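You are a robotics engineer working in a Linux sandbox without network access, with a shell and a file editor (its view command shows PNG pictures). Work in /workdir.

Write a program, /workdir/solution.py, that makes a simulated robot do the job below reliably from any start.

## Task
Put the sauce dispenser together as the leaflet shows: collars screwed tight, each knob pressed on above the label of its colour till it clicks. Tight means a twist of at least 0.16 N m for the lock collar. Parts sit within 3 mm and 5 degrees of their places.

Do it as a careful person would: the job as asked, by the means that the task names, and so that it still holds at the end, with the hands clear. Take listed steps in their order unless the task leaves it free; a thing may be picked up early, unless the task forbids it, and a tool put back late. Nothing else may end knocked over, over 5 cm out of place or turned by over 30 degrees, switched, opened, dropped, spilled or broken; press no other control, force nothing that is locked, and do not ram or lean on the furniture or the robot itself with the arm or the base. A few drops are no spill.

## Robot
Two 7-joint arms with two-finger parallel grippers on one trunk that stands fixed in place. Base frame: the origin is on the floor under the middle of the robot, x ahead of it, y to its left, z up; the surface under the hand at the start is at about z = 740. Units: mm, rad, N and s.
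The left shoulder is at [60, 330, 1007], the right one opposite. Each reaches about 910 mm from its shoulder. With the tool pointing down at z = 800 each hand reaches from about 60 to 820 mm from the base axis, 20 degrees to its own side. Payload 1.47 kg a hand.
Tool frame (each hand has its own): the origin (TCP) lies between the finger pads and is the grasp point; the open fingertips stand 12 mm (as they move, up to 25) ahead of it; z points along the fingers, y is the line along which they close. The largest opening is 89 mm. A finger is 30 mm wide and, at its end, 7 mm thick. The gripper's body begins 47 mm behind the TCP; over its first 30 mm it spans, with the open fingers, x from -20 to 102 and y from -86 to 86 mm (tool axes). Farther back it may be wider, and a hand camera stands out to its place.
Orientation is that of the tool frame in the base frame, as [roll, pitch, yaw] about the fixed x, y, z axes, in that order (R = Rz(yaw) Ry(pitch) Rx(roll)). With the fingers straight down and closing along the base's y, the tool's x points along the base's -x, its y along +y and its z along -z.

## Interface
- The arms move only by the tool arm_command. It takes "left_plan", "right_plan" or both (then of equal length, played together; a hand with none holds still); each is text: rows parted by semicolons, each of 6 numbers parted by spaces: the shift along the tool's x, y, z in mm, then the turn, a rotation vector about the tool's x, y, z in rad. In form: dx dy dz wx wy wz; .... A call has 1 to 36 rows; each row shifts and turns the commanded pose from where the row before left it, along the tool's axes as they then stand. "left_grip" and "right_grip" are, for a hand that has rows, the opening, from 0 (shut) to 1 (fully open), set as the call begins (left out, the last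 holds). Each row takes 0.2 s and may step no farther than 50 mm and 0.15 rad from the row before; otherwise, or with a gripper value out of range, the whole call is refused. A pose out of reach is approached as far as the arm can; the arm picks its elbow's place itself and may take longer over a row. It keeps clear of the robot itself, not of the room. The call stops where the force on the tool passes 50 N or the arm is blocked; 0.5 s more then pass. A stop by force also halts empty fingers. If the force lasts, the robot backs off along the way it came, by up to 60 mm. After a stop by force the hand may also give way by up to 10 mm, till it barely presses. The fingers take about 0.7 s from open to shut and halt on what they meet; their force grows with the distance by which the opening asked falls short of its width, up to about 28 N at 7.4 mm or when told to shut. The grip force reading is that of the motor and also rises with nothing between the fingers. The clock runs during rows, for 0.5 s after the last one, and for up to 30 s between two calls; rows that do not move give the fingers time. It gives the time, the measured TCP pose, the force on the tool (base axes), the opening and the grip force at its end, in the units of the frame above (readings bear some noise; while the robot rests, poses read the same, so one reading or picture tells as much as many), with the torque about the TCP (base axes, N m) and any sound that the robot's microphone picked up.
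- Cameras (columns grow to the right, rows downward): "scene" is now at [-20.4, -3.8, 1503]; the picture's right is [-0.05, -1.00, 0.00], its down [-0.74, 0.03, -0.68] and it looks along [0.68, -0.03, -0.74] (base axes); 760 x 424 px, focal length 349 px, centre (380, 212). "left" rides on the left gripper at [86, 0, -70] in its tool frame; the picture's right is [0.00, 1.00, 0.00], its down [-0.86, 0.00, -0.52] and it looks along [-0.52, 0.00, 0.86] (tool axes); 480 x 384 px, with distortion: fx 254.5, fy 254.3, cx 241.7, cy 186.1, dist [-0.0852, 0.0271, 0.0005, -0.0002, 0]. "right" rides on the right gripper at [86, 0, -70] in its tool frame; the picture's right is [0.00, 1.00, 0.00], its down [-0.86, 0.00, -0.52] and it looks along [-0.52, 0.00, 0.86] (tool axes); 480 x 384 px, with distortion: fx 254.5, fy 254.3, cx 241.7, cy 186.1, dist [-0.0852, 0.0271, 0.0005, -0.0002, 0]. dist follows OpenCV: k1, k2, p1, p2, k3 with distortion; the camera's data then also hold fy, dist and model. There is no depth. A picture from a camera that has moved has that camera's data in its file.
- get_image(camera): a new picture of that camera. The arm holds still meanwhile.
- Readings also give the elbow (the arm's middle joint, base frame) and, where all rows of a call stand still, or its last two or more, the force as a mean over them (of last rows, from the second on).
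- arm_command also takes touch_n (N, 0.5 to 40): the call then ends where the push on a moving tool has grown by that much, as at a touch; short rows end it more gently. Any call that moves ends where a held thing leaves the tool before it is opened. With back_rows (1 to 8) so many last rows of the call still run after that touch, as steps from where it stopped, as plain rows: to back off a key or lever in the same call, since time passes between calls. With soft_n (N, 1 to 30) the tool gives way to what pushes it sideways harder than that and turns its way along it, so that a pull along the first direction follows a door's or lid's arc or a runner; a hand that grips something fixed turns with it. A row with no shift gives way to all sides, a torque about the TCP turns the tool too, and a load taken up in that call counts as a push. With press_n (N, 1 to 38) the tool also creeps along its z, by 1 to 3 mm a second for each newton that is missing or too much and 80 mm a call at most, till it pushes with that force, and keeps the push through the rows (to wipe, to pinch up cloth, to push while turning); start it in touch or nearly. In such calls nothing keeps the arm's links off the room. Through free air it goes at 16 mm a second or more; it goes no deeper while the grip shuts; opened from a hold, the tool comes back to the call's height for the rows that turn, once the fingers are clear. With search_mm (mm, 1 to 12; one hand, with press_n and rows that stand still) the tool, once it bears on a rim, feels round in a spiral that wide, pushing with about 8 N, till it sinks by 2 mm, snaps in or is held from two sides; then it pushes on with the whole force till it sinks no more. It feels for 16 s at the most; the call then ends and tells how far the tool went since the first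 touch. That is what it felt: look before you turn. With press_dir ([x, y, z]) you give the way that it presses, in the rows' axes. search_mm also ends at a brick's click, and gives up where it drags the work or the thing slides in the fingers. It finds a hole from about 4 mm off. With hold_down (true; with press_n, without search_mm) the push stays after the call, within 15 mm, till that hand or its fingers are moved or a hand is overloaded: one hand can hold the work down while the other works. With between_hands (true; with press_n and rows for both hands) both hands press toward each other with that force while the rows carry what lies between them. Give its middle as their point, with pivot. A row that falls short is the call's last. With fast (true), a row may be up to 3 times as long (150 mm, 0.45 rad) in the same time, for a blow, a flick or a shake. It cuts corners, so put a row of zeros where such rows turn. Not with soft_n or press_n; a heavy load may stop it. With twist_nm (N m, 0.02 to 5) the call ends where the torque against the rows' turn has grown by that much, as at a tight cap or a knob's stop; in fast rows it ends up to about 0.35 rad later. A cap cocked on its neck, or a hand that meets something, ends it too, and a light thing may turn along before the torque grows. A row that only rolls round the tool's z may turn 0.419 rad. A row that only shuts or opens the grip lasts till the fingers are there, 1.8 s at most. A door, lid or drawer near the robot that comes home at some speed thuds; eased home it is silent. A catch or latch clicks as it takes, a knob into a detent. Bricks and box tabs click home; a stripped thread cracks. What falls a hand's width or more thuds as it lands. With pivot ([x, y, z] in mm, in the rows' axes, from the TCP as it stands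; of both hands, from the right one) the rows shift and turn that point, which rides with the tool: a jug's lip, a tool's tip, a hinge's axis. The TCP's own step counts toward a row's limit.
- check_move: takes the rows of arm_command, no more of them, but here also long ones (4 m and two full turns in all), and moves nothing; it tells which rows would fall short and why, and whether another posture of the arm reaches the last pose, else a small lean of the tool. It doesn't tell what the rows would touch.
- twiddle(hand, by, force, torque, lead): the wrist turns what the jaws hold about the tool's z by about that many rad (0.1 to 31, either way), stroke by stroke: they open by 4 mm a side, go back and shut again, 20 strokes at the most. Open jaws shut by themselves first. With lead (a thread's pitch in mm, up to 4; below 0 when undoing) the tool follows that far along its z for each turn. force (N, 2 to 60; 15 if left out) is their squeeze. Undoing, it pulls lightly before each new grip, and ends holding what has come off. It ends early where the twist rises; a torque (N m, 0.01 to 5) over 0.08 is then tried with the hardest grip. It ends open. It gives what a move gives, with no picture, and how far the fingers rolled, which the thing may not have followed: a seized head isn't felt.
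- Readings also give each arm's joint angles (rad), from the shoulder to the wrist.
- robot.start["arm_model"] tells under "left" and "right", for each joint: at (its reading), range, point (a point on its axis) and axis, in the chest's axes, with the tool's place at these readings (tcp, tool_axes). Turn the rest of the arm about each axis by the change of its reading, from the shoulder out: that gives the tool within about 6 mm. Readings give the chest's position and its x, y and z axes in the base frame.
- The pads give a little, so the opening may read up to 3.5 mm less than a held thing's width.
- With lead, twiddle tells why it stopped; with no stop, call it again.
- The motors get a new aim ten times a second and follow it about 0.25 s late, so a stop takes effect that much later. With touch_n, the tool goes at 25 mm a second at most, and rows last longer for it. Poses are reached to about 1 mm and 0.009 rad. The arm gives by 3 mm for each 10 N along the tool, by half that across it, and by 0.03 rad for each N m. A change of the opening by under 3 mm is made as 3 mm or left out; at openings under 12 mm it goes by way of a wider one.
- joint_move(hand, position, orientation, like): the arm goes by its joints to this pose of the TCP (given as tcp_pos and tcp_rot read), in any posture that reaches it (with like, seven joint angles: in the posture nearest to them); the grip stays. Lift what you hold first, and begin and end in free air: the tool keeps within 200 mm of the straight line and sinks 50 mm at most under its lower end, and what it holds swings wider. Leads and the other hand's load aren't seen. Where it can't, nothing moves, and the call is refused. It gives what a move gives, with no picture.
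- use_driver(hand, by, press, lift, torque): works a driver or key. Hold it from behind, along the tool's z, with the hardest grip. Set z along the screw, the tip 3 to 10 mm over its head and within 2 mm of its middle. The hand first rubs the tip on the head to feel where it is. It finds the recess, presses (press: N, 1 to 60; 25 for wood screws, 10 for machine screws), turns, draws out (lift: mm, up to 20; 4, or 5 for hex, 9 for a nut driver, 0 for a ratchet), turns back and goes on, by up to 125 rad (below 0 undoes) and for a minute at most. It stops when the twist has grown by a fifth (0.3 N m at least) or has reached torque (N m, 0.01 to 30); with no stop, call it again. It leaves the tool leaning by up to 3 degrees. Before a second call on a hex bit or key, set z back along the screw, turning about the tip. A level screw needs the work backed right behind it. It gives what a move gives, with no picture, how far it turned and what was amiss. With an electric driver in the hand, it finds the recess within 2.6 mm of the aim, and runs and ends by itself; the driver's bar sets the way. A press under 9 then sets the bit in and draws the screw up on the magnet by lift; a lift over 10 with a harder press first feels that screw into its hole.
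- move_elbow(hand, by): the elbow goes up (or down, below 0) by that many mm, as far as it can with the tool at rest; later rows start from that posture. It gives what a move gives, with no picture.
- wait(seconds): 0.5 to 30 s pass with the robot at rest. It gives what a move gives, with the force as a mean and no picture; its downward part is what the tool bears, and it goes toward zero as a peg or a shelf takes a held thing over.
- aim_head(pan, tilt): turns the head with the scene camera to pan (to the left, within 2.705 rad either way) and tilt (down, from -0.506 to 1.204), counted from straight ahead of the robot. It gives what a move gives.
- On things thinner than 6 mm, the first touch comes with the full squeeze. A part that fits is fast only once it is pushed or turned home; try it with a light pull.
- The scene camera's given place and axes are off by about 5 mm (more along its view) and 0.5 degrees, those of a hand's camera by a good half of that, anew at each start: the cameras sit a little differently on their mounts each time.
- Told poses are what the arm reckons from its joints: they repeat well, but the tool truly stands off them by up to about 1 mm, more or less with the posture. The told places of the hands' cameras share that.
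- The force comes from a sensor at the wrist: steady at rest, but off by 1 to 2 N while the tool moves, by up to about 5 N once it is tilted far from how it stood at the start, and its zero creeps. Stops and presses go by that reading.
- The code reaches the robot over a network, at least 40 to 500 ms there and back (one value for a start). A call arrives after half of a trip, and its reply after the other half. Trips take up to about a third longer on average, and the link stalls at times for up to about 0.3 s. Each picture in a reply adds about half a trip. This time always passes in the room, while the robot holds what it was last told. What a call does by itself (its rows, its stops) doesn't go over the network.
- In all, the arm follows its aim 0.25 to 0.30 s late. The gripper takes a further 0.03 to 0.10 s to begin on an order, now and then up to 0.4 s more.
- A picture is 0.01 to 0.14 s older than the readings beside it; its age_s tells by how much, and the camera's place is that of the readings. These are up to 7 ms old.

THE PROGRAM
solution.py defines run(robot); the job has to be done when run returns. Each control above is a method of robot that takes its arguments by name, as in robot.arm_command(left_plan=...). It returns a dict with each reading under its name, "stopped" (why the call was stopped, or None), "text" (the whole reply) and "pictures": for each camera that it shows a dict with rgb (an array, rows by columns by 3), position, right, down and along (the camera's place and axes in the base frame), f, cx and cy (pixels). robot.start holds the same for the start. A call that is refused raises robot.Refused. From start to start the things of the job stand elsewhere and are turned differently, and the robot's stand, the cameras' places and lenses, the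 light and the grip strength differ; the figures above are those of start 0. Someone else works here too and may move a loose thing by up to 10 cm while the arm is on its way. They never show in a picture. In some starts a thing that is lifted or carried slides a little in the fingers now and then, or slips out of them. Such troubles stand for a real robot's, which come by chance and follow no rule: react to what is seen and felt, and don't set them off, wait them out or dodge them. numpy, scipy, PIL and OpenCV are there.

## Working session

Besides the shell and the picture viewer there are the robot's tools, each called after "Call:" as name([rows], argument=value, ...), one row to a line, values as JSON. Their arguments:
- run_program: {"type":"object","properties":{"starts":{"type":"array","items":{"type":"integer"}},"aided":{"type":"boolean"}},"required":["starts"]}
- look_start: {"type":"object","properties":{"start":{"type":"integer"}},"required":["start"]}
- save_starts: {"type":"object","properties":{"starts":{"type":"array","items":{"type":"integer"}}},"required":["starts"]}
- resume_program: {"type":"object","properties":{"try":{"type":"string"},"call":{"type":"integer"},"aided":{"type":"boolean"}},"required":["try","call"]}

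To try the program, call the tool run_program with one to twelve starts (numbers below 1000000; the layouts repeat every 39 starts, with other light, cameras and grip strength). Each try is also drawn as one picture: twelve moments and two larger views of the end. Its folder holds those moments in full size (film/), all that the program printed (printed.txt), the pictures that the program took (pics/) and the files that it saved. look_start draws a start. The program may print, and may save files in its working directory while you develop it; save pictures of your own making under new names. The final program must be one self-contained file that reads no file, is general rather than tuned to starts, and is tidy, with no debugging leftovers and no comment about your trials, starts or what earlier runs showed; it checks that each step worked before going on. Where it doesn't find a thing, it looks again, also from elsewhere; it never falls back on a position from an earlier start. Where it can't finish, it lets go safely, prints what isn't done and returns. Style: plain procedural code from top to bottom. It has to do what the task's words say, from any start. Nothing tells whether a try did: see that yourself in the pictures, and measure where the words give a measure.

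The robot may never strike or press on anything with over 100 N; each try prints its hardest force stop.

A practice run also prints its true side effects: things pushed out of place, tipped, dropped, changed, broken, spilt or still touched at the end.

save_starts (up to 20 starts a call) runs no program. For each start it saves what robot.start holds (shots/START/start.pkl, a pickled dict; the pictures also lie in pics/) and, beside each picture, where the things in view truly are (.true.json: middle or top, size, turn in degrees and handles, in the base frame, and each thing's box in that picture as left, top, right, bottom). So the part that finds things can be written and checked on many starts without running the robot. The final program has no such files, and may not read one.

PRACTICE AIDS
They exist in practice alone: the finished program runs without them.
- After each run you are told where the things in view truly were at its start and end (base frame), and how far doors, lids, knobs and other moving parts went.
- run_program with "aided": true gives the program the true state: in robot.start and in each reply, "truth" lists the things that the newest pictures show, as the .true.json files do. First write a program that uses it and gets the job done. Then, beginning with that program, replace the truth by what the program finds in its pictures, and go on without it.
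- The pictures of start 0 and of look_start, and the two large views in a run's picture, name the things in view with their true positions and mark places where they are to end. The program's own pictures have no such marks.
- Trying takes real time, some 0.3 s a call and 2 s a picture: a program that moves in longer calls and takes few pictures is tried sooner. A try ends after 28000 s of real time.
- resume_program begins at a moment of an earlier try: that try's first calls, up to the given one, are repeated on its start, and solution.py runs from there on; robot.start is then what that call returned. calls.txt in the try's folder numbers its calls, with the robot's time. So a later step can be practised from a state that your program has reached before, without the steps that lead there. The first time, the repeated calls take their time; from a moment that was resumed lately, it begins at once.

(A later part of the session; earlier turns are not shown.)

Call:
run_program(starts=[146,147,148,149,150,151,152,153,154,155,156,157], aided=true)

```text
start 146: the program ran to its end; ended at 553 s after 360 calls; force stops 0; side effects: none; picture: runs/032_start146/film.png
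truly, at the start (base frame, mm): sauce dispenser middle [597.0, -134.0, 784.0], turned -16.0 degrees; spout lid middle [711.0, 168.0, 777.0], turned -90.0 degrees; pump barrel middle [760.0, 55.0, 799.0], turned -90.0 degrees; valve ball middle [495.0, 106.0, 748.0], turned -161.0 degrees; pump spring middle [653.0, 30.0, 764.0], turned -31.0 degrees; pump plunger middle [550.0, 47.0, 791.0], turned 167.0 degrees; spout lid middle [713.0, -414.0, 777.0], turned -91.0 degrees; pump barrel middle [764.0, -301.0, 799.0], turned -91.0 degrees; valve ball middle [588.0, -397.0, 752.0], turned 156.0 degrees; pump spring middle [717.0, -277.0, 764.0], turned 88.0 degrees; pump plunger middle [576.0, -299.0, 791.0], turned 118.0 degrees; lock collar middle [475.0, 230.0, 748.0], turned -141.0 degrees; red pump knob middle [554.0, 139.0, 755.0], turned 25.0 degrees; lock collar middle [584.0, -451.0, 752.0], turned 64.0 degrees; yellow pump knob middle [489.0, -397.0, 751.0], turned -120.0 degrees; first pump tray middle [670.0, 125.0, 753.0], turned -90.0 degrees
truly, at the end (base frame, mm): sauce dispenser middle [597.0, -134.0, 784.0], turned -16.0 degrees; spout lid middle [536.0, -133.0, 854.0], turned -16.0 degrees; pump barrel middle [540.0, -119.0, 812.0], turned 163.0 degrees; pump spring middle [653.0, 30.0, 764.0], turned -31.0 degrees; pump plunger middle [550.0, 47.0, 791.0], turned 167.0 degrees; spout lid middle [650.0, -164.0, 854.0], turned -16.0 degrees; pump barrel middle [654.0, -150.0, 812.0], turned -16.0 degrees; pump spring middle [717.0, -277.0, 764.0], turned 88.0 degrees; pump plunger middle [576.0, -299.0, 791.0], turned 118.0 degrees; lock collar middle [475.0, 230.0, 748.0], turned -141.0 degrees; red pump knob middle [554.0, 139.0, 755.0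], turned 25.0 degrees; lock collar middle [584.0, -451.0, 752.0], turned 64.0 degrees; yellow pump knob middle [489.0, -397.0, 751.0], turned -120.0 degrees; teal t-shirt middle [758.0, 359.0, 788.0], its own corners (two of the hem, then the upper outer ends) [[766.0, 265.0, 748.0], [739.0, 369.0, 746.0], [887.0, 278.0, 756.0], [698.0, 290.0, 745.0]], the middle of its top edge [790.0, 469.0, 749.0], 12% lying open; red napkin middle [623.0, -645.0, 765.0], its own corners [[570.0, -553.0, 746.0], [570.0, -698.0, 747.0], [649.0, -737.0, 789.0], [684.0, -557.0, 746.0]], 35% lying open; cane basket middle [595.0, -628.0, 760.0], turned -90.0 degrees
truly, parts that move: brown carton left wall turns from 90 (shut) to 0 (open) degrees: 2 at the start, 2 to 2 on the way, 2 at the end; brown carton left bottom flap turns from 90 (shut) to 0 (open) degrees: 0 at the start, 0 to 0 on the way, 0 at the end; brown carton front bottom flap turns from 90 (shut) to 0 (open) degrees: 0 at the start, 0 to 0 on the way, 0 at the end
yellow pump: the ball slipped out of the fingers
yellow pump: there is no room to grip the ball
yellow pump: the jaws did not close on the ball
yellow pump: the jaws did not close on the ball
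Stopped: the ball of the yellow pump could not be fitted
Not done: ball (right hand), spring (left hand), spring (right hand), plunger (left hand), plunger (right hand), collar (left hand), collar (right hand), knob (left hand), knob (right hand)
done 5 of 14, 360 calls, sim 553 s, real 988 s

start 147: the program ran to its end; ended at 1099 s after 623 calls; force stops 0; side effects: none; picture: runs/032_start147/film.png
truly, at the start (base frame, mm): sauce dispenser middle [683.0, -44.0, 784.0], turned -178.0 degrees; spout lid middle [711.0, 260.0, 777.0], turned -89.0 degrees; pump barrel middle [762.0, 148.0, 799.0], turned -89.0 degrees; valve ball middle [456.0, 224.0, 748.0], turned -59.0 degrees; pump spring middle [646.0, 158.0, 764.0], turned -25.0 degrees; pump plunger middle [566.0, 136.0, 791.0], turned -139.0 degrees; spout lid middle [711.0, -328.0, 777.0], turned -90.0 degrees; pump barrel middle [760.0, -215.0, 799.0], turned -90.0 degrees; valve ball middle [605.0, -360.0, 752.0], turned -169.0 degrees; pump spring middle [623.0, -199.0, 764.0], turned 83.0 degrees; pump plunger middle [685.0, -215.0, 791.0], turned -90.0 degrees; lock collar middle [578.0, 295.0, 752.0], turned -8.0 degrees; red pump knob middle [482.0, 376.0, 751.0], turned -115.0 degrees; lock collar middle [568.0, -311.0, 752.0], turned 3.0 degrees; yellow pump knob middle [488.0, -259.0, 751.0], turned -91.0 degrees; first pump tray middle [671.0, 216.0, 753.0], turned -89.0 degrees
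truly, at the end (base frame, mm): sauce dispenser middle [576.0, 8.0, 784.0], turned -179.0 degrees; spout lid middle [636.0, 24.0, 854.0], turned -180.0 degrees; pump barrel middle [636.0, 10.0, 812.0], turned -89.0 degrees; pump plunger middle [636.0, 10.0, 874.0], turned -169.0 degrees; spout lid middle [516.0, 21.0, 854.0], turned -179.0 degrees; pump barrel middle [517.0, 8.0, 812.0], turned -89.0 degrees; pump plunger middle [517.0, 8.0, 874.0], turned -59.0 degrees; lock collar middle [636.0, 10.0, 864.0], turned 79.0 degrees; red pump knob middle [636.0, 10.0, 924.0], turned -153.0 degrees; lock collar middle [517.0, 8.0, 864.0], turned 114.0 degrees; yellow pump knob middle [517.0, 8.0, 924.0], turned -58.0 degrees; red napkin middle [623.0, -545.0, 765.0], its own corners [[570.0, -453.0, 746.0], [570.0, -598.0, 747.0], [650.0, -637.0, 789.0], [684.0, -457.0, 746.0]], 35% lying open; cane basket middle [595.0, -528.0, 760.0], turned -90.0 degrees; teal t-shirt middle [758.0, 459.0, 788.0], its own corners (two of the hem, then the upper outer ends) [[766.0, 365.0, 748.0], [739.0, 469.0, 746.0], [887.0, 378.0, 756.0], [698.0, 390.0, 745.0]], the middle of its top edge [790.0, 569.0, 749.0], 12% lying open; laundry basket middle [780.0, 467.0, 782.0], turned -90.0 degrees; second pump tray middle [670.0, -285.0, 753.0], turned -90.0 degrees
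red pump: the lid slipped out of the fingers
red pump: the lid is not seen in its place
yellow pump: the collar slipped out of the fingers
red pump: the knob slipped out of the fingers
The dispenser is assembled.
done 14 of 14, 623 calls, sim 1099 s, real 1985 s

start 148: the program ran to its end; ended at 685 s after 405 calls; force stops 0; side effects: none; picture: runs/032_start148/film.png
truly, at the start (base frame, mm): sauce dispenser middle [608.0, -37.0, 784.0], turned 169.0 degrees; spout lid middle [711.0, 268.0, 777.0], turned -90.0 degrees; pump barrel middle [790.0, 134.0, 799.0], turned 109.0 degrees; valve ball middle [454.0, 300.0, 748.0], turned -140.0 degrees; pump spring middle [615.0, 150.0, 764.0], turned -90.0 degrees; pump plunger middle [685.0, 155.0, 791.0], turned -90.0 degrees; spout lid middle [712.0, -328.0, 777.0], turned -93.0 degrees; pump barrel middle [767.0, -218.0, 799.0], turned -93.0 degrees; valve ball middle [491.0, -276.0, 748.0], turned -129.0 degrees; pump spring middle [653.0, -231.0, 764.0], turned 96.0 degrees; pump plunger middle [556.0, -224.0, 791.0], turned -44.0 degrees; lock collar middle [555.0, 242.0, 752.0], turned 17.0 degrees; red pump knob middle [546.0, 393.0, 751.0], turned 78.0 degrees; lock collar middle [573.0, -293.0, 752.0], turned -161.0 degrees; yellow pump knob middle [579.0, -352.0, 755.0], turned -93.0 degrees; second pump tray middle [674.0, -282.0, 753.0], turned -93.0 degrees
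truly, at the end (base frame, mm): sauce dispenser middle [560.0, -8.0, 784.0], turned 168.0 degrees; spout lid middle [622.0, -6.0, 854.0], turned 168.0 degrees; pump barrel middle [619.0, -21.0, 812.0], turned 77.0 degrees; valve ball middle [658.0, 152.0, 752.0], turned 56.0 degrees; pump spring middle [642.0, 175.0, 756.0], turned -55.0 degrees; pump plunger middle [685.0, 155.0, 791.0], turned -90.0 degrees; spout lid middle [506.0, 19.0, 854.0], turned 168.0 degrees; pump barrel middle [503.0, 4.0, 812.0], turned -102.0 degrees; valve ball middle [491.0, -276.0, 748.0], turned -129.0 degrees; pump spring middle [652.0, -231.0, 764.0], turned 96.0 degrees; pump plunger middle [555.0, -222.0, 791.0], turned -43.0 degrees; lock collar middle [555.0, 242.0, 752.0], turned 17.0 degrees; red pump knob middle [546.0, 393.0, 751.0], turned 78.0 degrees; lock collar middle [573.0, -294.0, 752.0], turned -161.0 degrees; yellow pump knob middle [579.0, -352.0, 755.0], turned -93.0 degrees; red napkin middle [623.0, -545.0, 765.0], its own corners [[570.0, -453.0, 746.0], [570.0, -598.0, 747.0], [650.0, -637.0, 789.0], [684.0, -457.0, 746.0]], 35% lying open
yellow pump: the barrel slipped out of the fingers
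red pump: the ball slipped out of the fingers
red pump: the hand met something on its way to the ball
red pump: the jaws did not close on the ball
red pump: the jaws did not close on the ball
red pump: the ball slipped out of the fingers
red pump: the jaws did not close on the ball
red pump: the jaws did not close on the ball
Stopped: the ball of the red pump could not be fitted
Not done: ball (left hand), ball (right hand), spring (left hand), spring (right hand), plunger (left hand), plunger (right hand), collar (left hand), collar (right hand), knob (left hand), knob (right hand)
done 4 of 14, 405 calls, sim 685 s, real 1187 s

start 149: the program ran to its end; ended at 963 s after 573 calls; force stops 0; side effects: none; picture: runs/032_start149/film.png
truly, at the start (base frame, mm): sauce dispenser middle [682.0, -128.0, 784.0], turned -18.0 degrees; spout lid middle [717.0, 158.0, 777.0], turned -91.0 degrees; pump barrel middle [764.0, 44.0, 799.0], turned -91.0 degrees; valve ball middle [495.0, 195.0, 748.0], turned 35.0 degrees; pump spring middle [638.0, 64.0, 764.0], turned -3.0 degrees; pump plunger middle [711.0, 72.0, 791.0], turned -81.0 degrees; spout lid middle [711.0, -428.0, 777.0], turned -90.0 degrees; pump barrel middle [760.0, -315.0, 799.0], turned -90.0 degrees; valve ball middle [563.0, -410.0, 752.0], turned 115.0 degrees; pump spring middle [557.0, -329.0, 764.0], turned -30.0 degrees; pump plunger middle [685.0, -315.0, 791.0], turned -90.0 degrees; lock collar middle [555.0, 304.0, 748.0], turned -2.0 degrees; red pump knob middle [560.0, 184.0, 755.0], turned -11.0 degrees; lock collar middle [610.0, -400.0, 752.0], turned -90.0 degrees; yellow pump knob middle [486.0, -409.0, 751.0], turned 101.0 degrees; first pump tray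 middle [676.0, 116.0, 753.0], turned -91.0 degrees
truly, at the end (base frame, mm): sauce dispenser middle [622.0, -113.0, 784.0], turned -19.0 degrees; spout lid middle [561.0, -107.0, 854.0], turned -20.0 degrees; pump barrel middle [566.0, -93.0, 812.0], turned -108.0 degrees; pump plunger middle [566.0, -94.0, 874.0], turned -100.0 degrees; spout lid middle [675.0, -145.0, 854.0], turned -20.0 degrees; pump barrel middle [680.0, -131.0, 812.0], turned -110.0 degrees; pump plunger middle [680.0, -131.0, 874.0], turned -80.0 degrees; lock collar middle [566.0, -93.0, 864.0], turned 166.0 degrees; red pump knob middle [566.0, -94.0, 924.0], turned -131.0 degrees; lock collar middle [680.0, -131.0, 864.0], turned -88.0 degrees; yellow pump knob middle [680.0, -131.0, 924.0], turned 129.0 degrees; second pump tray middle [670.0, -385.0, 753.0], turned -90.0 degrees; red napkin middle [623.0, -645.0, 765.0], its own corners [[570.0, -553.0, 746.0], [570.0, -698.0, 747.0], [649.0, -737.0, 789.0], [684.0, -557.0, 746.0]], 35% lying open; cane basket middle [595.0, -628.0, 760.0], turned -90.0 degrees; teal t-shirt middle [758.0, 359.0, 788.0], its own corners (two of the hem, then the upper outer ends) [[766.0, 265.0, 748.0], [739.0, 369.0, 746.0], [887.0, 278.0, 756.0], [698.0, 290.0, 745.0]], the middle of its top edge [790.0, 469.0, 749.0], 12% lying open; laundry basket middle [780.0, 367.0, 782.0], turned -90.0 degrees
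red pump: the barrel slipped out of the fingers
red pump: the spring slipped out of the fingers
red pump: the knob slipped out of the fingers
The dispenser is assembled.
done 14 of 14, 573 calls, sim 963 s, real 1795 s

start 150: the program ran to its end; ended at 981 s after 582 calls; force stops 0; side effects: none; picture: runs/032_start150/film.png
truly, at the start (base frame, mm): sauce dispenser middle [690.0, 18.0, 784.0], turned -172.0 degrees; spout lid middle [711.0, 318.0, 777.0], turned -90.0 degrees; pump barrel middle [760.0, 205.0, 799.0], turned -90.0 degrees; valve ball middle [595.0, 425.0, 748.0], turned 119.0 degrees; pump spring middle [824.0, 257.0, 760.0], turned 97.0 degrees; pump plunger middle [547.0, 190.0, 791.0], turned 65.0 degrees; spout lid middle [718.0, -269.0, 777.0], turned -85.0 degrees; pump barrel middle [757.0, -152.0, 799.0], turned -85.0 degrees; valve ball middle [594.0, -224.0, 752.0], turned -22.0 degrees; pump spring middle [633.0, -149.0, 764.0], turned 113.0 degrees; pump plunger middle [682.0, -159.0, 791.0], turned -85.0 degrees; lock collar middle [610.0, 290.0, 752.0], turned -90.0 degrees; red pump knob middle [510.0, 321.0, 751.0], turned 0.0 degrees; lock collar middle [615.0, -250.0, 752.0], turned -85.0 degrees; yellow pump knob middle [559.0, -278.0, 755.0], turned -1.0 degrees; first pump tray middle [670.0, 275.0, 753.0], turned -90.0 degrees
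truly, at the end (base frame, mm): sauce dispenser middle [606.0, 60.0, 784.0], turned -171.0 degrees; spout lid middle [663.0, 84.0, 854.0], turned -172.0 degrees; pump barrel middle [665.0, 71.0, 812.0], turned -172.0 degrees; pump plunger middle [666.0, 71.0, 874.0], turned -4.0 degrees; spout lid middle [545.0, 66.0, 854.0], turned -171.0 degrees; pump barrel middle [548.0, 52.0, 812.0], turned -81.0 degrees; pump plunger middle [548.0, 52.0, 874.0], turned -63.0 degrees; lock collar middle [665.0, 71.0, 864.0], turned -117.0 degrees; red pump knob middle [666.0, 71.0, 924.0], turned -35.0 degrees; lock collar middle [548.0, 52.0, 864.0], turned 54.0 degrees; yellow pump knob middle [548.0, 52.0, 924.0], turned 38.0 degrees; red napkin middle [623.0, -495.0, 765.0], its own corners [[570.0, -403.0, 746.0], [570.0, -548.0, 747.0], [650.0, -587.0, 789.0], [684.0, -407.0, 746.0]], 35% lying open; cane basket middle [595.0, -478.0, 760.0], turned -90.0 degrees; teal t-shirt middle [758.0, 509.0, 788.0], its own corners (two of the hem, then the upper outer ends) [[766.0, 415.0, 748.0], [739.0, 519.0, 746.0], [887.0, 428.0, 756.0], [698.0, 440.0, 745.0]], the middle of its top edge [790.0, 619.0, 749.0], 12% lying open; laundry basket middle [780.0, 517.0, 782.0], turned -90.0 degrees; first pump tray middle [670.0, 275.0, 753.0], turned -90.0 degrees
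red pump: the lid slipped out of the fingers
yellow pump: the collar slipped out of the fingers
red pump: the knob slipped out of the fingers
The dispenser is assembled.
done 14 of 14, 582 calls, sim 981 s, real 1787 s

start 151: the program ran to its end; ended at 458 s after 209 calls; force stops 0; side effects: none; picture: runs/032_start151/film.png
truly, at the start (base frame, mm): sauce dispenser middle [580.0, -112.0, 784.0], turned 10.0 degrees; spout lid middle [661.0, 218.0, 777.0], turned -90.0 degrees; pump barrel middle [710.0, 105.0, 799.0], turned -90.0 degrees; valve ball middle [472.0, 240.0, 748.0], turned -77.0 degrees; pump spring middle [548.0, 130.0, 764.0], turned 123.0 degrees; pump plunger middle [607.0, 129.0, 791.0], turned 118.0 degrees; spout lid middle [661.0, -378.0, 777.0], turned -90.0 degrees; pump barrel middle [710.0, -265.0, 799.0], turned -90.0 degrees; valve ball middle [493.0, -314.0, 752.0], turned 86.0 degrees; pump spring middle [515.0, -245.0, 764.0], turned -81.0 degrees; pump plunger middle [581.0, -276.0, 791.0], turned -71.0 degrees; lock collar middle [536.0, 196.0, 752.0], turned 175.0 degrees; red pump knob middle [407.0, 194.0, 751.0], turned -66.0 degrees; lock collar middle [560.0, -350.0, 752.0], turned -90.0 degrees; yellow pump knob middle [539.0, -418.0, 755.0], turned -7.0 degrees; first pump tray middle [620.0, 175.0, 753.0], turned -90.0 degrees
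truly, at the end (base frame, mm): sauce dispenser middle [580.0, -112.0, 784.0], turned 10.0 degrees; spout lid middle [525.0, -136.0, 854.0], turned 10.0 degrees; pump barrel middle [296.0, -168.0, 759.0], turned -73.0 degrees; valve ball middle [472.0, 240.0, 748.0], turned -77.0 degrees; pump spring middle [548.0, 130.0, 764.0], turned 123.0 degrees; pump plunger middle [607.0, 129.0, 791.0], turned 118.0 degrees; spout lid middle [641.0, -116.0, 854.0], turned 10.0 degrees; pump barrel middle [640.0, -102.0, 812.0], turned -80.0 degrees; valve ball middle [493.0, -314.0, 752.0], turned 86.0 degrees; pump spring middle [515.0, -245.0, 764.0], turned -81.0 degrees; pump plunger middle [581.0, -276.0, 791.0], turned -71.0 degrees; lock collar middle [536.0, 196.0, 752.0], turned 175.0 degrees; red pump knob middle [407.0, 194.0, 751.0], turned -66.0 degrees; lock collar middle [560.0, -350.0, 752.0], turned -90.0 degrees; yellow pump knob middle [539.0, -418.0, 755.0], turned -7.0 degrees; teal t-shirt middle [708.0, 409.0, 788.0], its own corners (two of the hem, then the upper outer ends) [[716.0, 315.0, 748.0], [689.0, 419.0, 746.0], [837.0, 328.0, 756.0], [648.0, 340.0, 745.0]], the middle of its top edge [740.0, 519.0, 749.0], 12% lying open
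red pump: the barrel slipped out of the fingers
Stopped: the barrel of the red pump could not be fitted
Not done: barrel (left hand), ball (left hand), ball (right hand), spring (left hand), spring (right hand), plunger (left hand), plunger (right hand), collar (left hand), collar (right hand), knob (left hand), knob (right hand)
done 3 of 14, 209 calls, sim 458 s, real 1010 s

start 152: the program ran to its end; ended at 365 s after 147 calls; force stops 0; side effects: none; picture: runs/032_start152/film.png
truly, at the start (base frame, mm): sauce dispenser middle [673.0, 98.0, 784.0], turned 180.0 degrees; spout lid middle [761.0, 368.0, 777.0], turned -90.0 degrees; pump barrel middle [810.0, 255.0, 799.0], turned -90.0 degrees; valve ball middle [576.0, 444.0, 748.0], turned -132.0 degrees; pump spring middle [665.0, 250.0, 764.0], turned -90.0 degrees; pump plunger middle [749.0, 281.0, 791.0], turned -100.0 degrees; spout lid middle [761.0, -228.0, 777.0], turned -90.0 degrees; pump barrel middle [810.0, -115.0, 799.0], turned -90.0 degrees; valve ball middle [615.0, -264.0, 752.0], turned 147.0 degrees; pump spring middle [640.0, -134.0, 764.0], turned 148.0 degrees; pump plunger middle [686.0, -132.0, 791.0], turned -96.0 degrees; lock collar middle [625.0, 369.0, 752.0], turned -126.0 degrees; red pump knob middle [505.0, 329.0, 751.0], turned 39.0 degrees; lock collar middle [660.0, -200.0, 752.0], turned -90.0 degrees; yellow pump knob middle [560.0, -214.0, 751.0], turned -56.0 degrees; cane basket middle [645.0, -428.0, 760.0], turned -90.0 degrees
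truly, at the end (base frame, mm): sauce dispenser middle [608.0, 95.0, 784.0], turned -180.0 degrees; spout lid middle [668.0, 110.0, 854.0], turned -180.0 degrees; pump barrel middle [810.0, 255.0, 799.0], turned -90.0 degrees; valve ball middle [576.0, 444.0, 748.0], turned -132.0 degrees; pump spring middle [665.0, 250.0, 764.0], turned -90.0 degrees; pump plunger middle [749.0, 281.0, 791.0], turned -100.0 degrees; spout lid middle [515.0, 108.0, 852.0], turned -148.0 degrees; pump barrel middle [810.0, -115.0, 799.0], turned -90.0 degrees; valve ball middle [615.0, -264.0, 752.0], turned 147.0 degrees; pump spring middle [640.0, -134.0, 764.0], turned 148.0 degrees; pump plunger middle [686.0, -132.0, 791.0], turned -96.0 degrees; lock collar middle [625.0, 369.0, 752.0], turned -127.0 degrees; red pump knob middle [505.0, 329.0, 751.0], turned 39.0 degrees; lock collar middle [660.0, -200.0, 752.0], turned -90.0 degrees; yellow pump knob middle [560.0, -214.0, 751.0], turned -56.0 degrees; red napkin middle [673.0, -445.0, 765.0], its own corners [[620.0, -353.0, 746.0], [620.0, -498.0, 747.0], [700.0, -537.0, 789.0], [734.0, -357.0, 746.0]], 35% lying open
yellow pump: the lid slipped out of the fingers
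Stopped: the lid of the yellow pump could not be fitted
Not done: lid (right hand), barrel (left hand), barrel (right hand), ball (left hand), ball (right hand), spring (left hand), spring (right hand), plunger (left hand), plunger (right hand), collar (left hand), collar (right hand), knob (left hand), knob (right hand)
done 1 of 14, 147 calls, sim 365 s, real 832 s

start 153: the program ran to its end; ended at 1246 s after 521 calls; force stops 0; side effects: none; picture: runs/032_start153/film.png
truly, at the start (base frame, mm): sauce dispenser middle [580.0, 1.0, 784.0], turned -171.0 degrees; spout lid middle [711.0, 318.0, 777.0], turned -90.0 degrees; pump barrel middle [760.0, 205.0, 799.0], turned -90.0 degrees; valve ball middle [476.0, 324.0, 748.0], turned 80.0 degrees; pump spring middle [518.0, 161.0, 760.0], turned -53.0 degrees; pump plunger middle [685.0, 205.0, 791.0], turned -90.0 degrees; spout lid middle [711.0, -278.0, 777.0], turned -90.0 degrees; pump barrel middle [760.0, -165.0, 799.0], turned -90.0 degrees; valve ball middle [556.0, -277.0, 752.0], turned -111.0 degrees; pump spring middle [557.0, -149.0, 764.0], turned 0.0 degrees; pump plunger middle [685.0, -165.0, 791.0], turned -90.0 degrees; lock collar middle [563.0, 464.0, 748.0], turned 54.0 degrees; red pump knob middle [482.0, 274.0, 751.0], turned -91.0 degrees; lock collar middle [610.0, -250.0, 752.0], turned -90.0 degrees; yellow pump knob middle [488.0, -269.0, 751.0], turned -129.0 degrees; second pump tray middle [670.0, -235.0, 753.0], turned -90.0 degrees
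truly, at the end (base frame, mm): sauce dispenser middle [580.0, 1.0, 784.0], turned -171.0 degrees; spout lid middle [636.0, 25.0, 854.0], turned -171.0 degrees; pump barrel middle [638.0, 11.0, 812.0], turned -80.0 degrees; pump plunger middle [639.0, 10.0, 874.0], turned -111.0 degrees; spout lid middle [519.0, 8.0, 854.0], turned -171.0 degrees; pump barrel middle [522.0, -7.0, 812.0], turned -81.0 degrees; pump plunger middle [547.0, -93.0, 750.0], turned -91.0 degrees; lock collar middle [563.0, 464.0, 748.0], turned 54.0 degrees; red pump knob middle [482.0, 274.0, 751.0], turned -91.0 degrees; lock collar middle [610.0, -250.0, 752.0], turned -90.0 degrees; yellow pump knob middle [488.0, -269.0, 751.0], turned -129.0 degrees; red napkin middle [623.0, -495.0, 765.0], its own corners [[570.0, -403.0, 746.0], [570.0, -548.0, 747.0], [650.0, -587.0, 789.0], [684.0, -407.0, 746.0]], 35% lying open; cane basket middle [595.0, -478.0, 760.0], turned -90.0 degrees; teal t-shirt middle [758.0, 509.0, 788.0], its own corners (two of the hem, then the upper outer ends) [[766.0, 415.0, 748.0], [739.0, 519.0, 746.0], [887.0, 428.0, 756.0], [698.0, 440.0, 745.0]], the middle of its top edge [790.0, 619.0, 749.0], 12% lying open; laundry basket middle [780.0, 517.0, 782.0], turned -90.0 degrees; first pump tray middle [670.0, 275.0, 753.0], turned -90.0 degrees
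red pump: the barrel slipped out of the fingers
yellow pump: the plunger slipped out of the fingers
yellow pump: there is no room to grip the plunger
yellow pump: there is no room to grip the plunger
yellow pump: there is no room to grip the plunger
yellow pump: there is no room to grip the plunger
yellow pump: there is no room to grip the plunger
yellow pump: the jaws did not close on the plunger
Stopped: the plunger of the yellow pump could not be fitted
Not done: plunger (right hand), collar (left hand), collar (right hand), knob (left hand), knob (right hand)
done 9 of 14, 521 calls, sim 1246 s, real 2297 s

start 154: the program ran to its end; ended at 1140 s after 624 calls; force stops 0; side effects: none; picture: runs/032_start154/film.png
truly, at the start (base frame, mm): sauce dispenser middle [706.0, -57.0, 784.0], turned 12.0 degrees; spout lid middle [759.0, 212.0, 777.0], turned -91.0 degrees; pump barrel middle [807.0, 99.0, 799.0], turned -91.0 degrees; valve ball middle [649.0, 233.0, 752.0], turned 146.0 degrees; pump spring middle [619.0, 78.0, 764.0], turned 126.0 degrees; pump plunger middle [669.0, 118.0, 791.0], turned 7.0 degrees; spout lid middle [761.0, -378.0, 777.0], turned -90.0 degrees; pump barrel middle [810.0, -265.0, 799.0], turned -90.0 degrees; valve ball middle [615.0, -305.0, 754.0], turned -90.0 degrees; pump spring middle [721.0, -291.0, 764.0], turned 107.0 degrees; pump plunger middle [622.0, -242.0, 791.0], turned 23.0 degrees; lock collar middle [532.0, 241.0, 748.0], turned -92.0 degrees; red pump knob middle [567.0, 367.0, 751.0], turned -48.0 degrees; lock collar middle [609.0, -361.0, 752.0], turned 127.0 degrees; yellow pump knob middle [539.0, -330.0, 751.0], turned -118.0 degrees
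truly, at the end (base frame, mm): sauce dispenser middle [600.0, -71.0, 784.0], turned 10.0 degrees; spout lid middle [544.0, -97.0, 854.0], turned 10.0 degrees; pump barrel middle [542.0, -83.0, 812.0], turned -80.0 degrees; pump plunger middle [542.0, -83.0, 874.0], turned -19.0 degrees; spout lid middle [661.0, -74.0, 854.0], turned 9.0 degrees; pump barrel middle [658.0, -60.0, 812.0], turned 9.0 degrees; pump plunger middle [659.0, -59.0, 874.0], turned 32.0 degrees; lock collar middle [542.0, -83.0, 864.0], turned 2.0 degrees; red pump knob middle [542.0, -83.0, 924.0], turned -126.0 degrees; lock collar middle [658.0, -60.0, 864.0], turned -120.0 degrees; yellow pump knob middle [659.0, -59.0, 924.0], turned -91.0 degrees; cane basket middle [645.0, -578.0, 760.0], turned -90.0 degrees; red napkin middle [673.0, -595.0, 765.0], its own corners [[620.0, -503.0, 746.0], [620.0, -648.0, 747.0], [700.0, -688.0, 789.0], [734.0, -507.0, 746.0]], 35% lying open; teal t-shirt middle [808.0, 409.0, 788.0], its own corners (two of the hem, then the upper outer ends) [[816.0, 315.0, 748.0], [789.0, 419.0, 746.0], [937.0, 328.0, 756.0], [748.0, 340.0, 745.0]], the middle of its top edge [840.0, 519.0, 749.0], 12% lying open; second pump tray middle [720.0, -335.0, 753.0], turned -90.0 degrees; laundry basket middle [830.0, 417.0, 782.0], turned -90.0 degrees
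yellow pump: the spring slipped out of the fingers
red pump: the spring slipped out of the fingers
yellow pump: the collar slipped out of the fingers
yellow pump: the knob slipped out of the fingers
The dispenser is assembled.
done 14 of 14, 624 calls, sim 1140 s, real 2095 s

start 155: the program ran to its end; ended at 758 s after 421 calls; force stops 0; side effects: none; picture: runs/032_start155/film.png
truly, at the start (base frame, mm): sauce dispenser middle [572.0, -48.0, 784.0], turned 1.0 degrees; spout lid middle [661.0, 268.0, 777.0], turned -90.0 degrees; pump barrel middle [710.0, 155.0, 799.0], turned -90.0 degrees; valve ball middle [538.0, 384.0, 748.0], turned 92.0 degrees; pump spring middle [565.0, 150.0, 764.0], turned -90.0 degrees; pump plunger middle [635.0, 155.0, 791.0], turned -90.0 degrees; spout lid middle [661.0, -328.0, 777.0], turned -90.0 degrees; pump barrel middle [710.0, -215.0, 799.0], turned -90.0 degrees; valve ball middle [507.0, -384.0, 752.0], turned -159.0 degrees; pump spring middle [588.0, -205.0, 764.0], turned 95.0 degrees; pump plunger middle [638.0, -159.0, 787.0], turned 110.0 degrees; lock collar middle [431.0, 309.0, 748.0], turned 74.0 degrees; red pump knob middle [436.0, 215.0, 751.0], turned -4.0 degrees; lock collar middle [439.0, -318.0, 748.0], turned -94.0 degrees; yellow pump knob middle [446.0, -378.0, 751.0], turned -91.0 degrees; second pump tray middle [620.0, -285.0, 753.0], turned -90.0 degrees
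truly, at the end (base frame, mm): sauce dispenser middle [572.0, -48.0, 784.0], turned 1.0 degrees; spout lid middle [514.0, -64.0, 854.0], turned 1.0 degrees; pump barrel middle [515.0, -51.0, 812.0], turned -89.0 degrees; pump plunger middle [515.0, -51.0, 874.0], turned -120.0 degrees; spout lid middle [632.0, -61.0, 854.0], turned 1.0 degrees; pump barrel middle [632.0, -46.0, 812.0], turned -89.0 degrees; pump plunger middle [627.0, -30.0, 904.0], turned -99.0 degrees; lock collar middle [431.0, 309.0, 748.0], turned 74.0 degrees; red pump knob middle [436.0, 215.0, 751.0], turned -4.0 degrees; lock collar middle [439.0, -318.0, 748.0], turned -94.0 degrees; yellow pump knob middle [446.0, -378.0, 751.0], turned -91.0 degrees; teal t-shirt middle [708.0, 459.0, 788.0], its own corners (two of the hem, then the upper outer ends) [[716.0, 365.0, 748.0], [689.0, 469.0, 746.0], [837.0, 378.0, 756.0], [648.0, 390.0, 745.0]], the middle of its top edge [740.0, 569.0, 749.0], 12% lying open; red napkin middle [573.0, -545.0, 765.0], its own corners [[520.0, -453.0, 746.0], [520.0, -598.0, 747.0], [600.0, -637.0, 789.0], [634.0, -457.0, 746.0]], 35% lying open; cane basket middle [545.0, -528.0, 760.0], turned -90.0 degrees; laundry basket middle [730.0, 467.0, 782.0], turned -90.0 degrees; second pump tray middle [620.0, -285.0, 753.0], turned -90.0 degrees
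yellow pump: the barrel slipped out of the fingers
red pump: the spring slipped out of the fingers
yellow pump: the plunger slipped out of the fingers
Stopped: the plunger of the yellow pump could not be fitted
Not done: plunger (right hand), collar (left hand), collar (right hand), knob (left hand), knob (right hand)
done 9 of 14, 421 calls, sim 758 s, real 1430 s

start 156: the program ran to its end; ended at 1223 s after 715 calls; force stops 0; side effects: none; picture: runs/032_start156/film.png
truly, at the start (base frame, mm): sauce dispenser middle [669.0, -13.0, 784.0], turned 175.0 degrees; spout lid middle [761.0, 268.0, 777.0], turned -90.0 degrees; pump barrel middle [810.0, 155.0, 799.0], turned -90.0 degrees; valve ball middle [572.0, 223.0, 748.0], turned -10.0 degrees; pump spring middle [623.0, 100.0, 760.0], turned -37.0 degrees; pump plunger middle [575.0, 103.0, 787.0], turned 162.0 degrees; spout lid middle [761.0, -328.0, 777.0], turned -90.0 degrees; pump barrel middle [810.0, -215.0, 799.0], turned -90.0 degrees; valve ball middle [595.0, -274.0, 752.0], turned -73.0 degrees; pump spring middle [626.0, -201.0, 764.0], turned 153.0 degrees; pump plunger middle [735.0, -215.0, 791.0], turned -90.0 degrees; lock collar middle [660.0, 240.0, 752.0], turned -90.0 degrees; red pump knob middle [566.0, 379.0, 751.0], turned -132.0 degrees; lock collar middle [660.0, -300.0, 752.0], turned -90.0 degrees; yellow pump knob middle [601.0, -349.0, 755.0], turned 151.0 degrees; second pump tray middle [720.0, -285.0, 753.0], turned -90.0 degrees
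truly, at the end (base frame, mm): sauce dispenser middle [555.0, -16.0, 784.0], turned 175.0 degrees; spout lid middle [617.0, -7.0, 854.0], turned 173.0 degrees; pump barrel middle [615.0, -21.0, 812.0], turned 83.0 degrees; pump plunger middle [615.0, -21.0, 874.0], turned 159.0 degrees; spout lid middle [498.0, 5.0, 854.0], turned 174.0 degrees; pump barrel middle [497.0, -9.0, 812.0], turned -96.0 degrees; pump plunger middle [497.0, -9.0, 874.0], turned -68.0 degrees; lock collar middle [615.0, -21.0, 864.0], turned 89.0 degrees; red pump knob middle [615.0, -21.0, 924.0], turned -136.0 degrees; lock collar middle [497.0, -9.0, 864.0], turned -16.0 degrees; yellow pump knob middle [497.0, -9.0, 924.0], turned 116.0 degrees; red napkin middle [673.0, -545.0, 765.0], its own corners [[620.0, -453.0, 746.0], [620.0, -598.0, 747.0], [700.0, -638.0, 789.0], [734.0, -457.0, 746.0]], 35% lying open; cane basket middle [645.0, -528.0, 760.0], turned -90.0 degrees; teal t-shirt middle [808.0, 459.0, 788.0], its own corners (two of the hem, then the upper outer ends) [[816.0, 365.0, 748.0], [789.0, 469.0, 746.0], [937.0, 378.0, 756.0], [748.0, 390.0, 745.0]], the middle of its top edge [840.0, 569.0, 749.0], 12% lying open; laundry basket middle [830.0, 467.0, 782.0], turned -90.0 degrees; second pump tray middle [720.0, -285.0, 753.0], turned -90.0 degrees
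red pump: the barrel slipped out of the fingers
red pump: the barrel slipped out of the fingers
yellow pump: the spring slipped out of the fingers
red pump: the plunger slipped out of the fingers
yellow pump: the collar slipped out of the fingers
The dispenser is assembled.
done 14 of 14, 715 calls, sim 1223 s, real 2427 s

start 157: the program ran to its end; ended at 913 s after 457 calls; force stops 0; side effects: none; picture: runs/032_start157/film.png
truly, at the start (base frame, mm): sauce dispenser middle [532.0, -30.0, 784.0], turned -142.0 degrees; spout lid middle [667.0, 270.0, 777.0], turned -91.0 degrees; pump barrel middle [714.0, 156.0, 799.0], turned -91.0 degrees; valve ball middle [559.0, 282.0, 752.0], turned -112.0 degrees; pump spring middle [591.0, 153.0, 764.0], turned 138.0 degrees; pump plunger middle [639.0, 158.0, 791.0], turned -91.0 degrees; spout lid middle [661.0, -328.0, 777.0], turned -90.0 degrees; pump barrel middle [710.0, -215.0, 799.0], turned -90.0 degrees; valve ball middle [443.0, -264.0, 748.0], turned -43.0 degrees; pump spring middle [581.0, -194.0, 764.0], turned -68.0 degrees; pump plunger middle [635.0, -215.0, 791.0], turned -90.0 degrees; lock collar middle [452.0, 396.0, 748.0], turned -123.0 degrees; red pump knob middle [398.0, 266.0, 751.0], turned 177.0 degrees; lock collar middle [439.0, -370.0, 748.0], turned 92.0 degrees; yellow pump knob middle [541.0, -278.0, 755.0], turned 176.0 degrees; second pump tray middle [620.0, -285.0, 753.0], turned -90.0 degrees
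truly, at the end (base frame, mm): sauce dispenser middle [532.0, -30.0, 784.0], turned -142.0 degrees; spout lid middle [571.0, 18.0, 854.0], turned -142.0 degrees; pump barrel middle [581.0, 7.0, 812.0], turned -52.0 degrees; pump plunger middle [582.0, 7.0, 874.0], turned -99.0 degrees; spout lid middle [476.0, -54.0, 854.0], turned -142.0 degrees; pump barrel middle [485.0, -65.0, 812.0], turned -54.0 degrees; pump plunger middle [618.0, -177.0, 756.0], turned 172.0 degrees; lock collar middle [452.0, 396.0, 748.0], turned -123.0 degrees; red pump knob middle [398.0, 266.0, 751.0], turned 177.0 degrees; lock collar middle [439.0, -370.0, 748.0], turned 92.0 degrees; yellow pump knob middle [541.0, -278.0, 755.0], turned 176.0 degrees; teal t-shirt middle [708.0, 459.0, 788.0], its own corners (two of the hem, then the upper outer ends) [[716.0, 365.0, 748.0], [689.0, 469.0, 746.0], [837.0, 378.0, 756.0], [648.0, 390.0, 745.0]], the middle of its top edge [740.0, 569.0, 749.0], 12% lying open; red napkin middle [573.0, -545.0, 765.0], its own corners [[520.0, -453.0, 746.0], [520.0, -598.0, 747.0], [600.0, -637.0, 789.0], [634.0, -457.0, 746.0]], 35% lying open; cane basket middle [545.0, -528.0, 760.0], turned -90.0 degrees; laundry basket middle [730.0, 467.0, 782.0], turned -90.0 degrees; second pump tray middle [620.0, -285.0, 753.0], turned -90.0 degrees
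red pump: the barrel slipped out of the fingers
yellow pump: the spring slipped out of the fingers
yellow pump: the plunger slipped out of the fingers
yellow pump: the plunger is not where it was
Stopped: the plunger of the yellow pump could not be fitted
Not done: plunger (right hand), collar (left hand), collar (right hand), knob (left hand), knob (right hand)
done 9 of 14, 457 calls, sim 913 s, real 1671 s
```

```bash
cd /workdir; ls; wc -l src/*; cat tools/build.sh; ls runs | tail -30
```

```text
__pycache__
pics
runs
shots
solution.py
src
start0
tools
   66 src/a_head.py
   89 src/b_geom.py
  110 src/c_models.py
  140 src/d_see.py
  450 src/e_find.py
  319 src/f_move.py
  893 src/g_task.py
 2067 total
#!/bin/sh
cd /workdir; cat src/*.py > solution.py
[ "$1" = final ] || cat tools/devtail.py $2 >> solution.py
python3 -m py_compile solution.py && wc -l solution.py
030_start206
030_start207
030_start208
030_start209
030_start210
030_start211
031_start134
031_start135
031_start136
031_start137
031_start138
031_start139
031_start140
031_start141
031_start142
031_start143
031_start144
031_start145
032_start146
032_start147
032_start148
032_start149
032_start150
032_start151
032_start152
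032_start153
032_start154
032_start155
032_start156
032_start157
```

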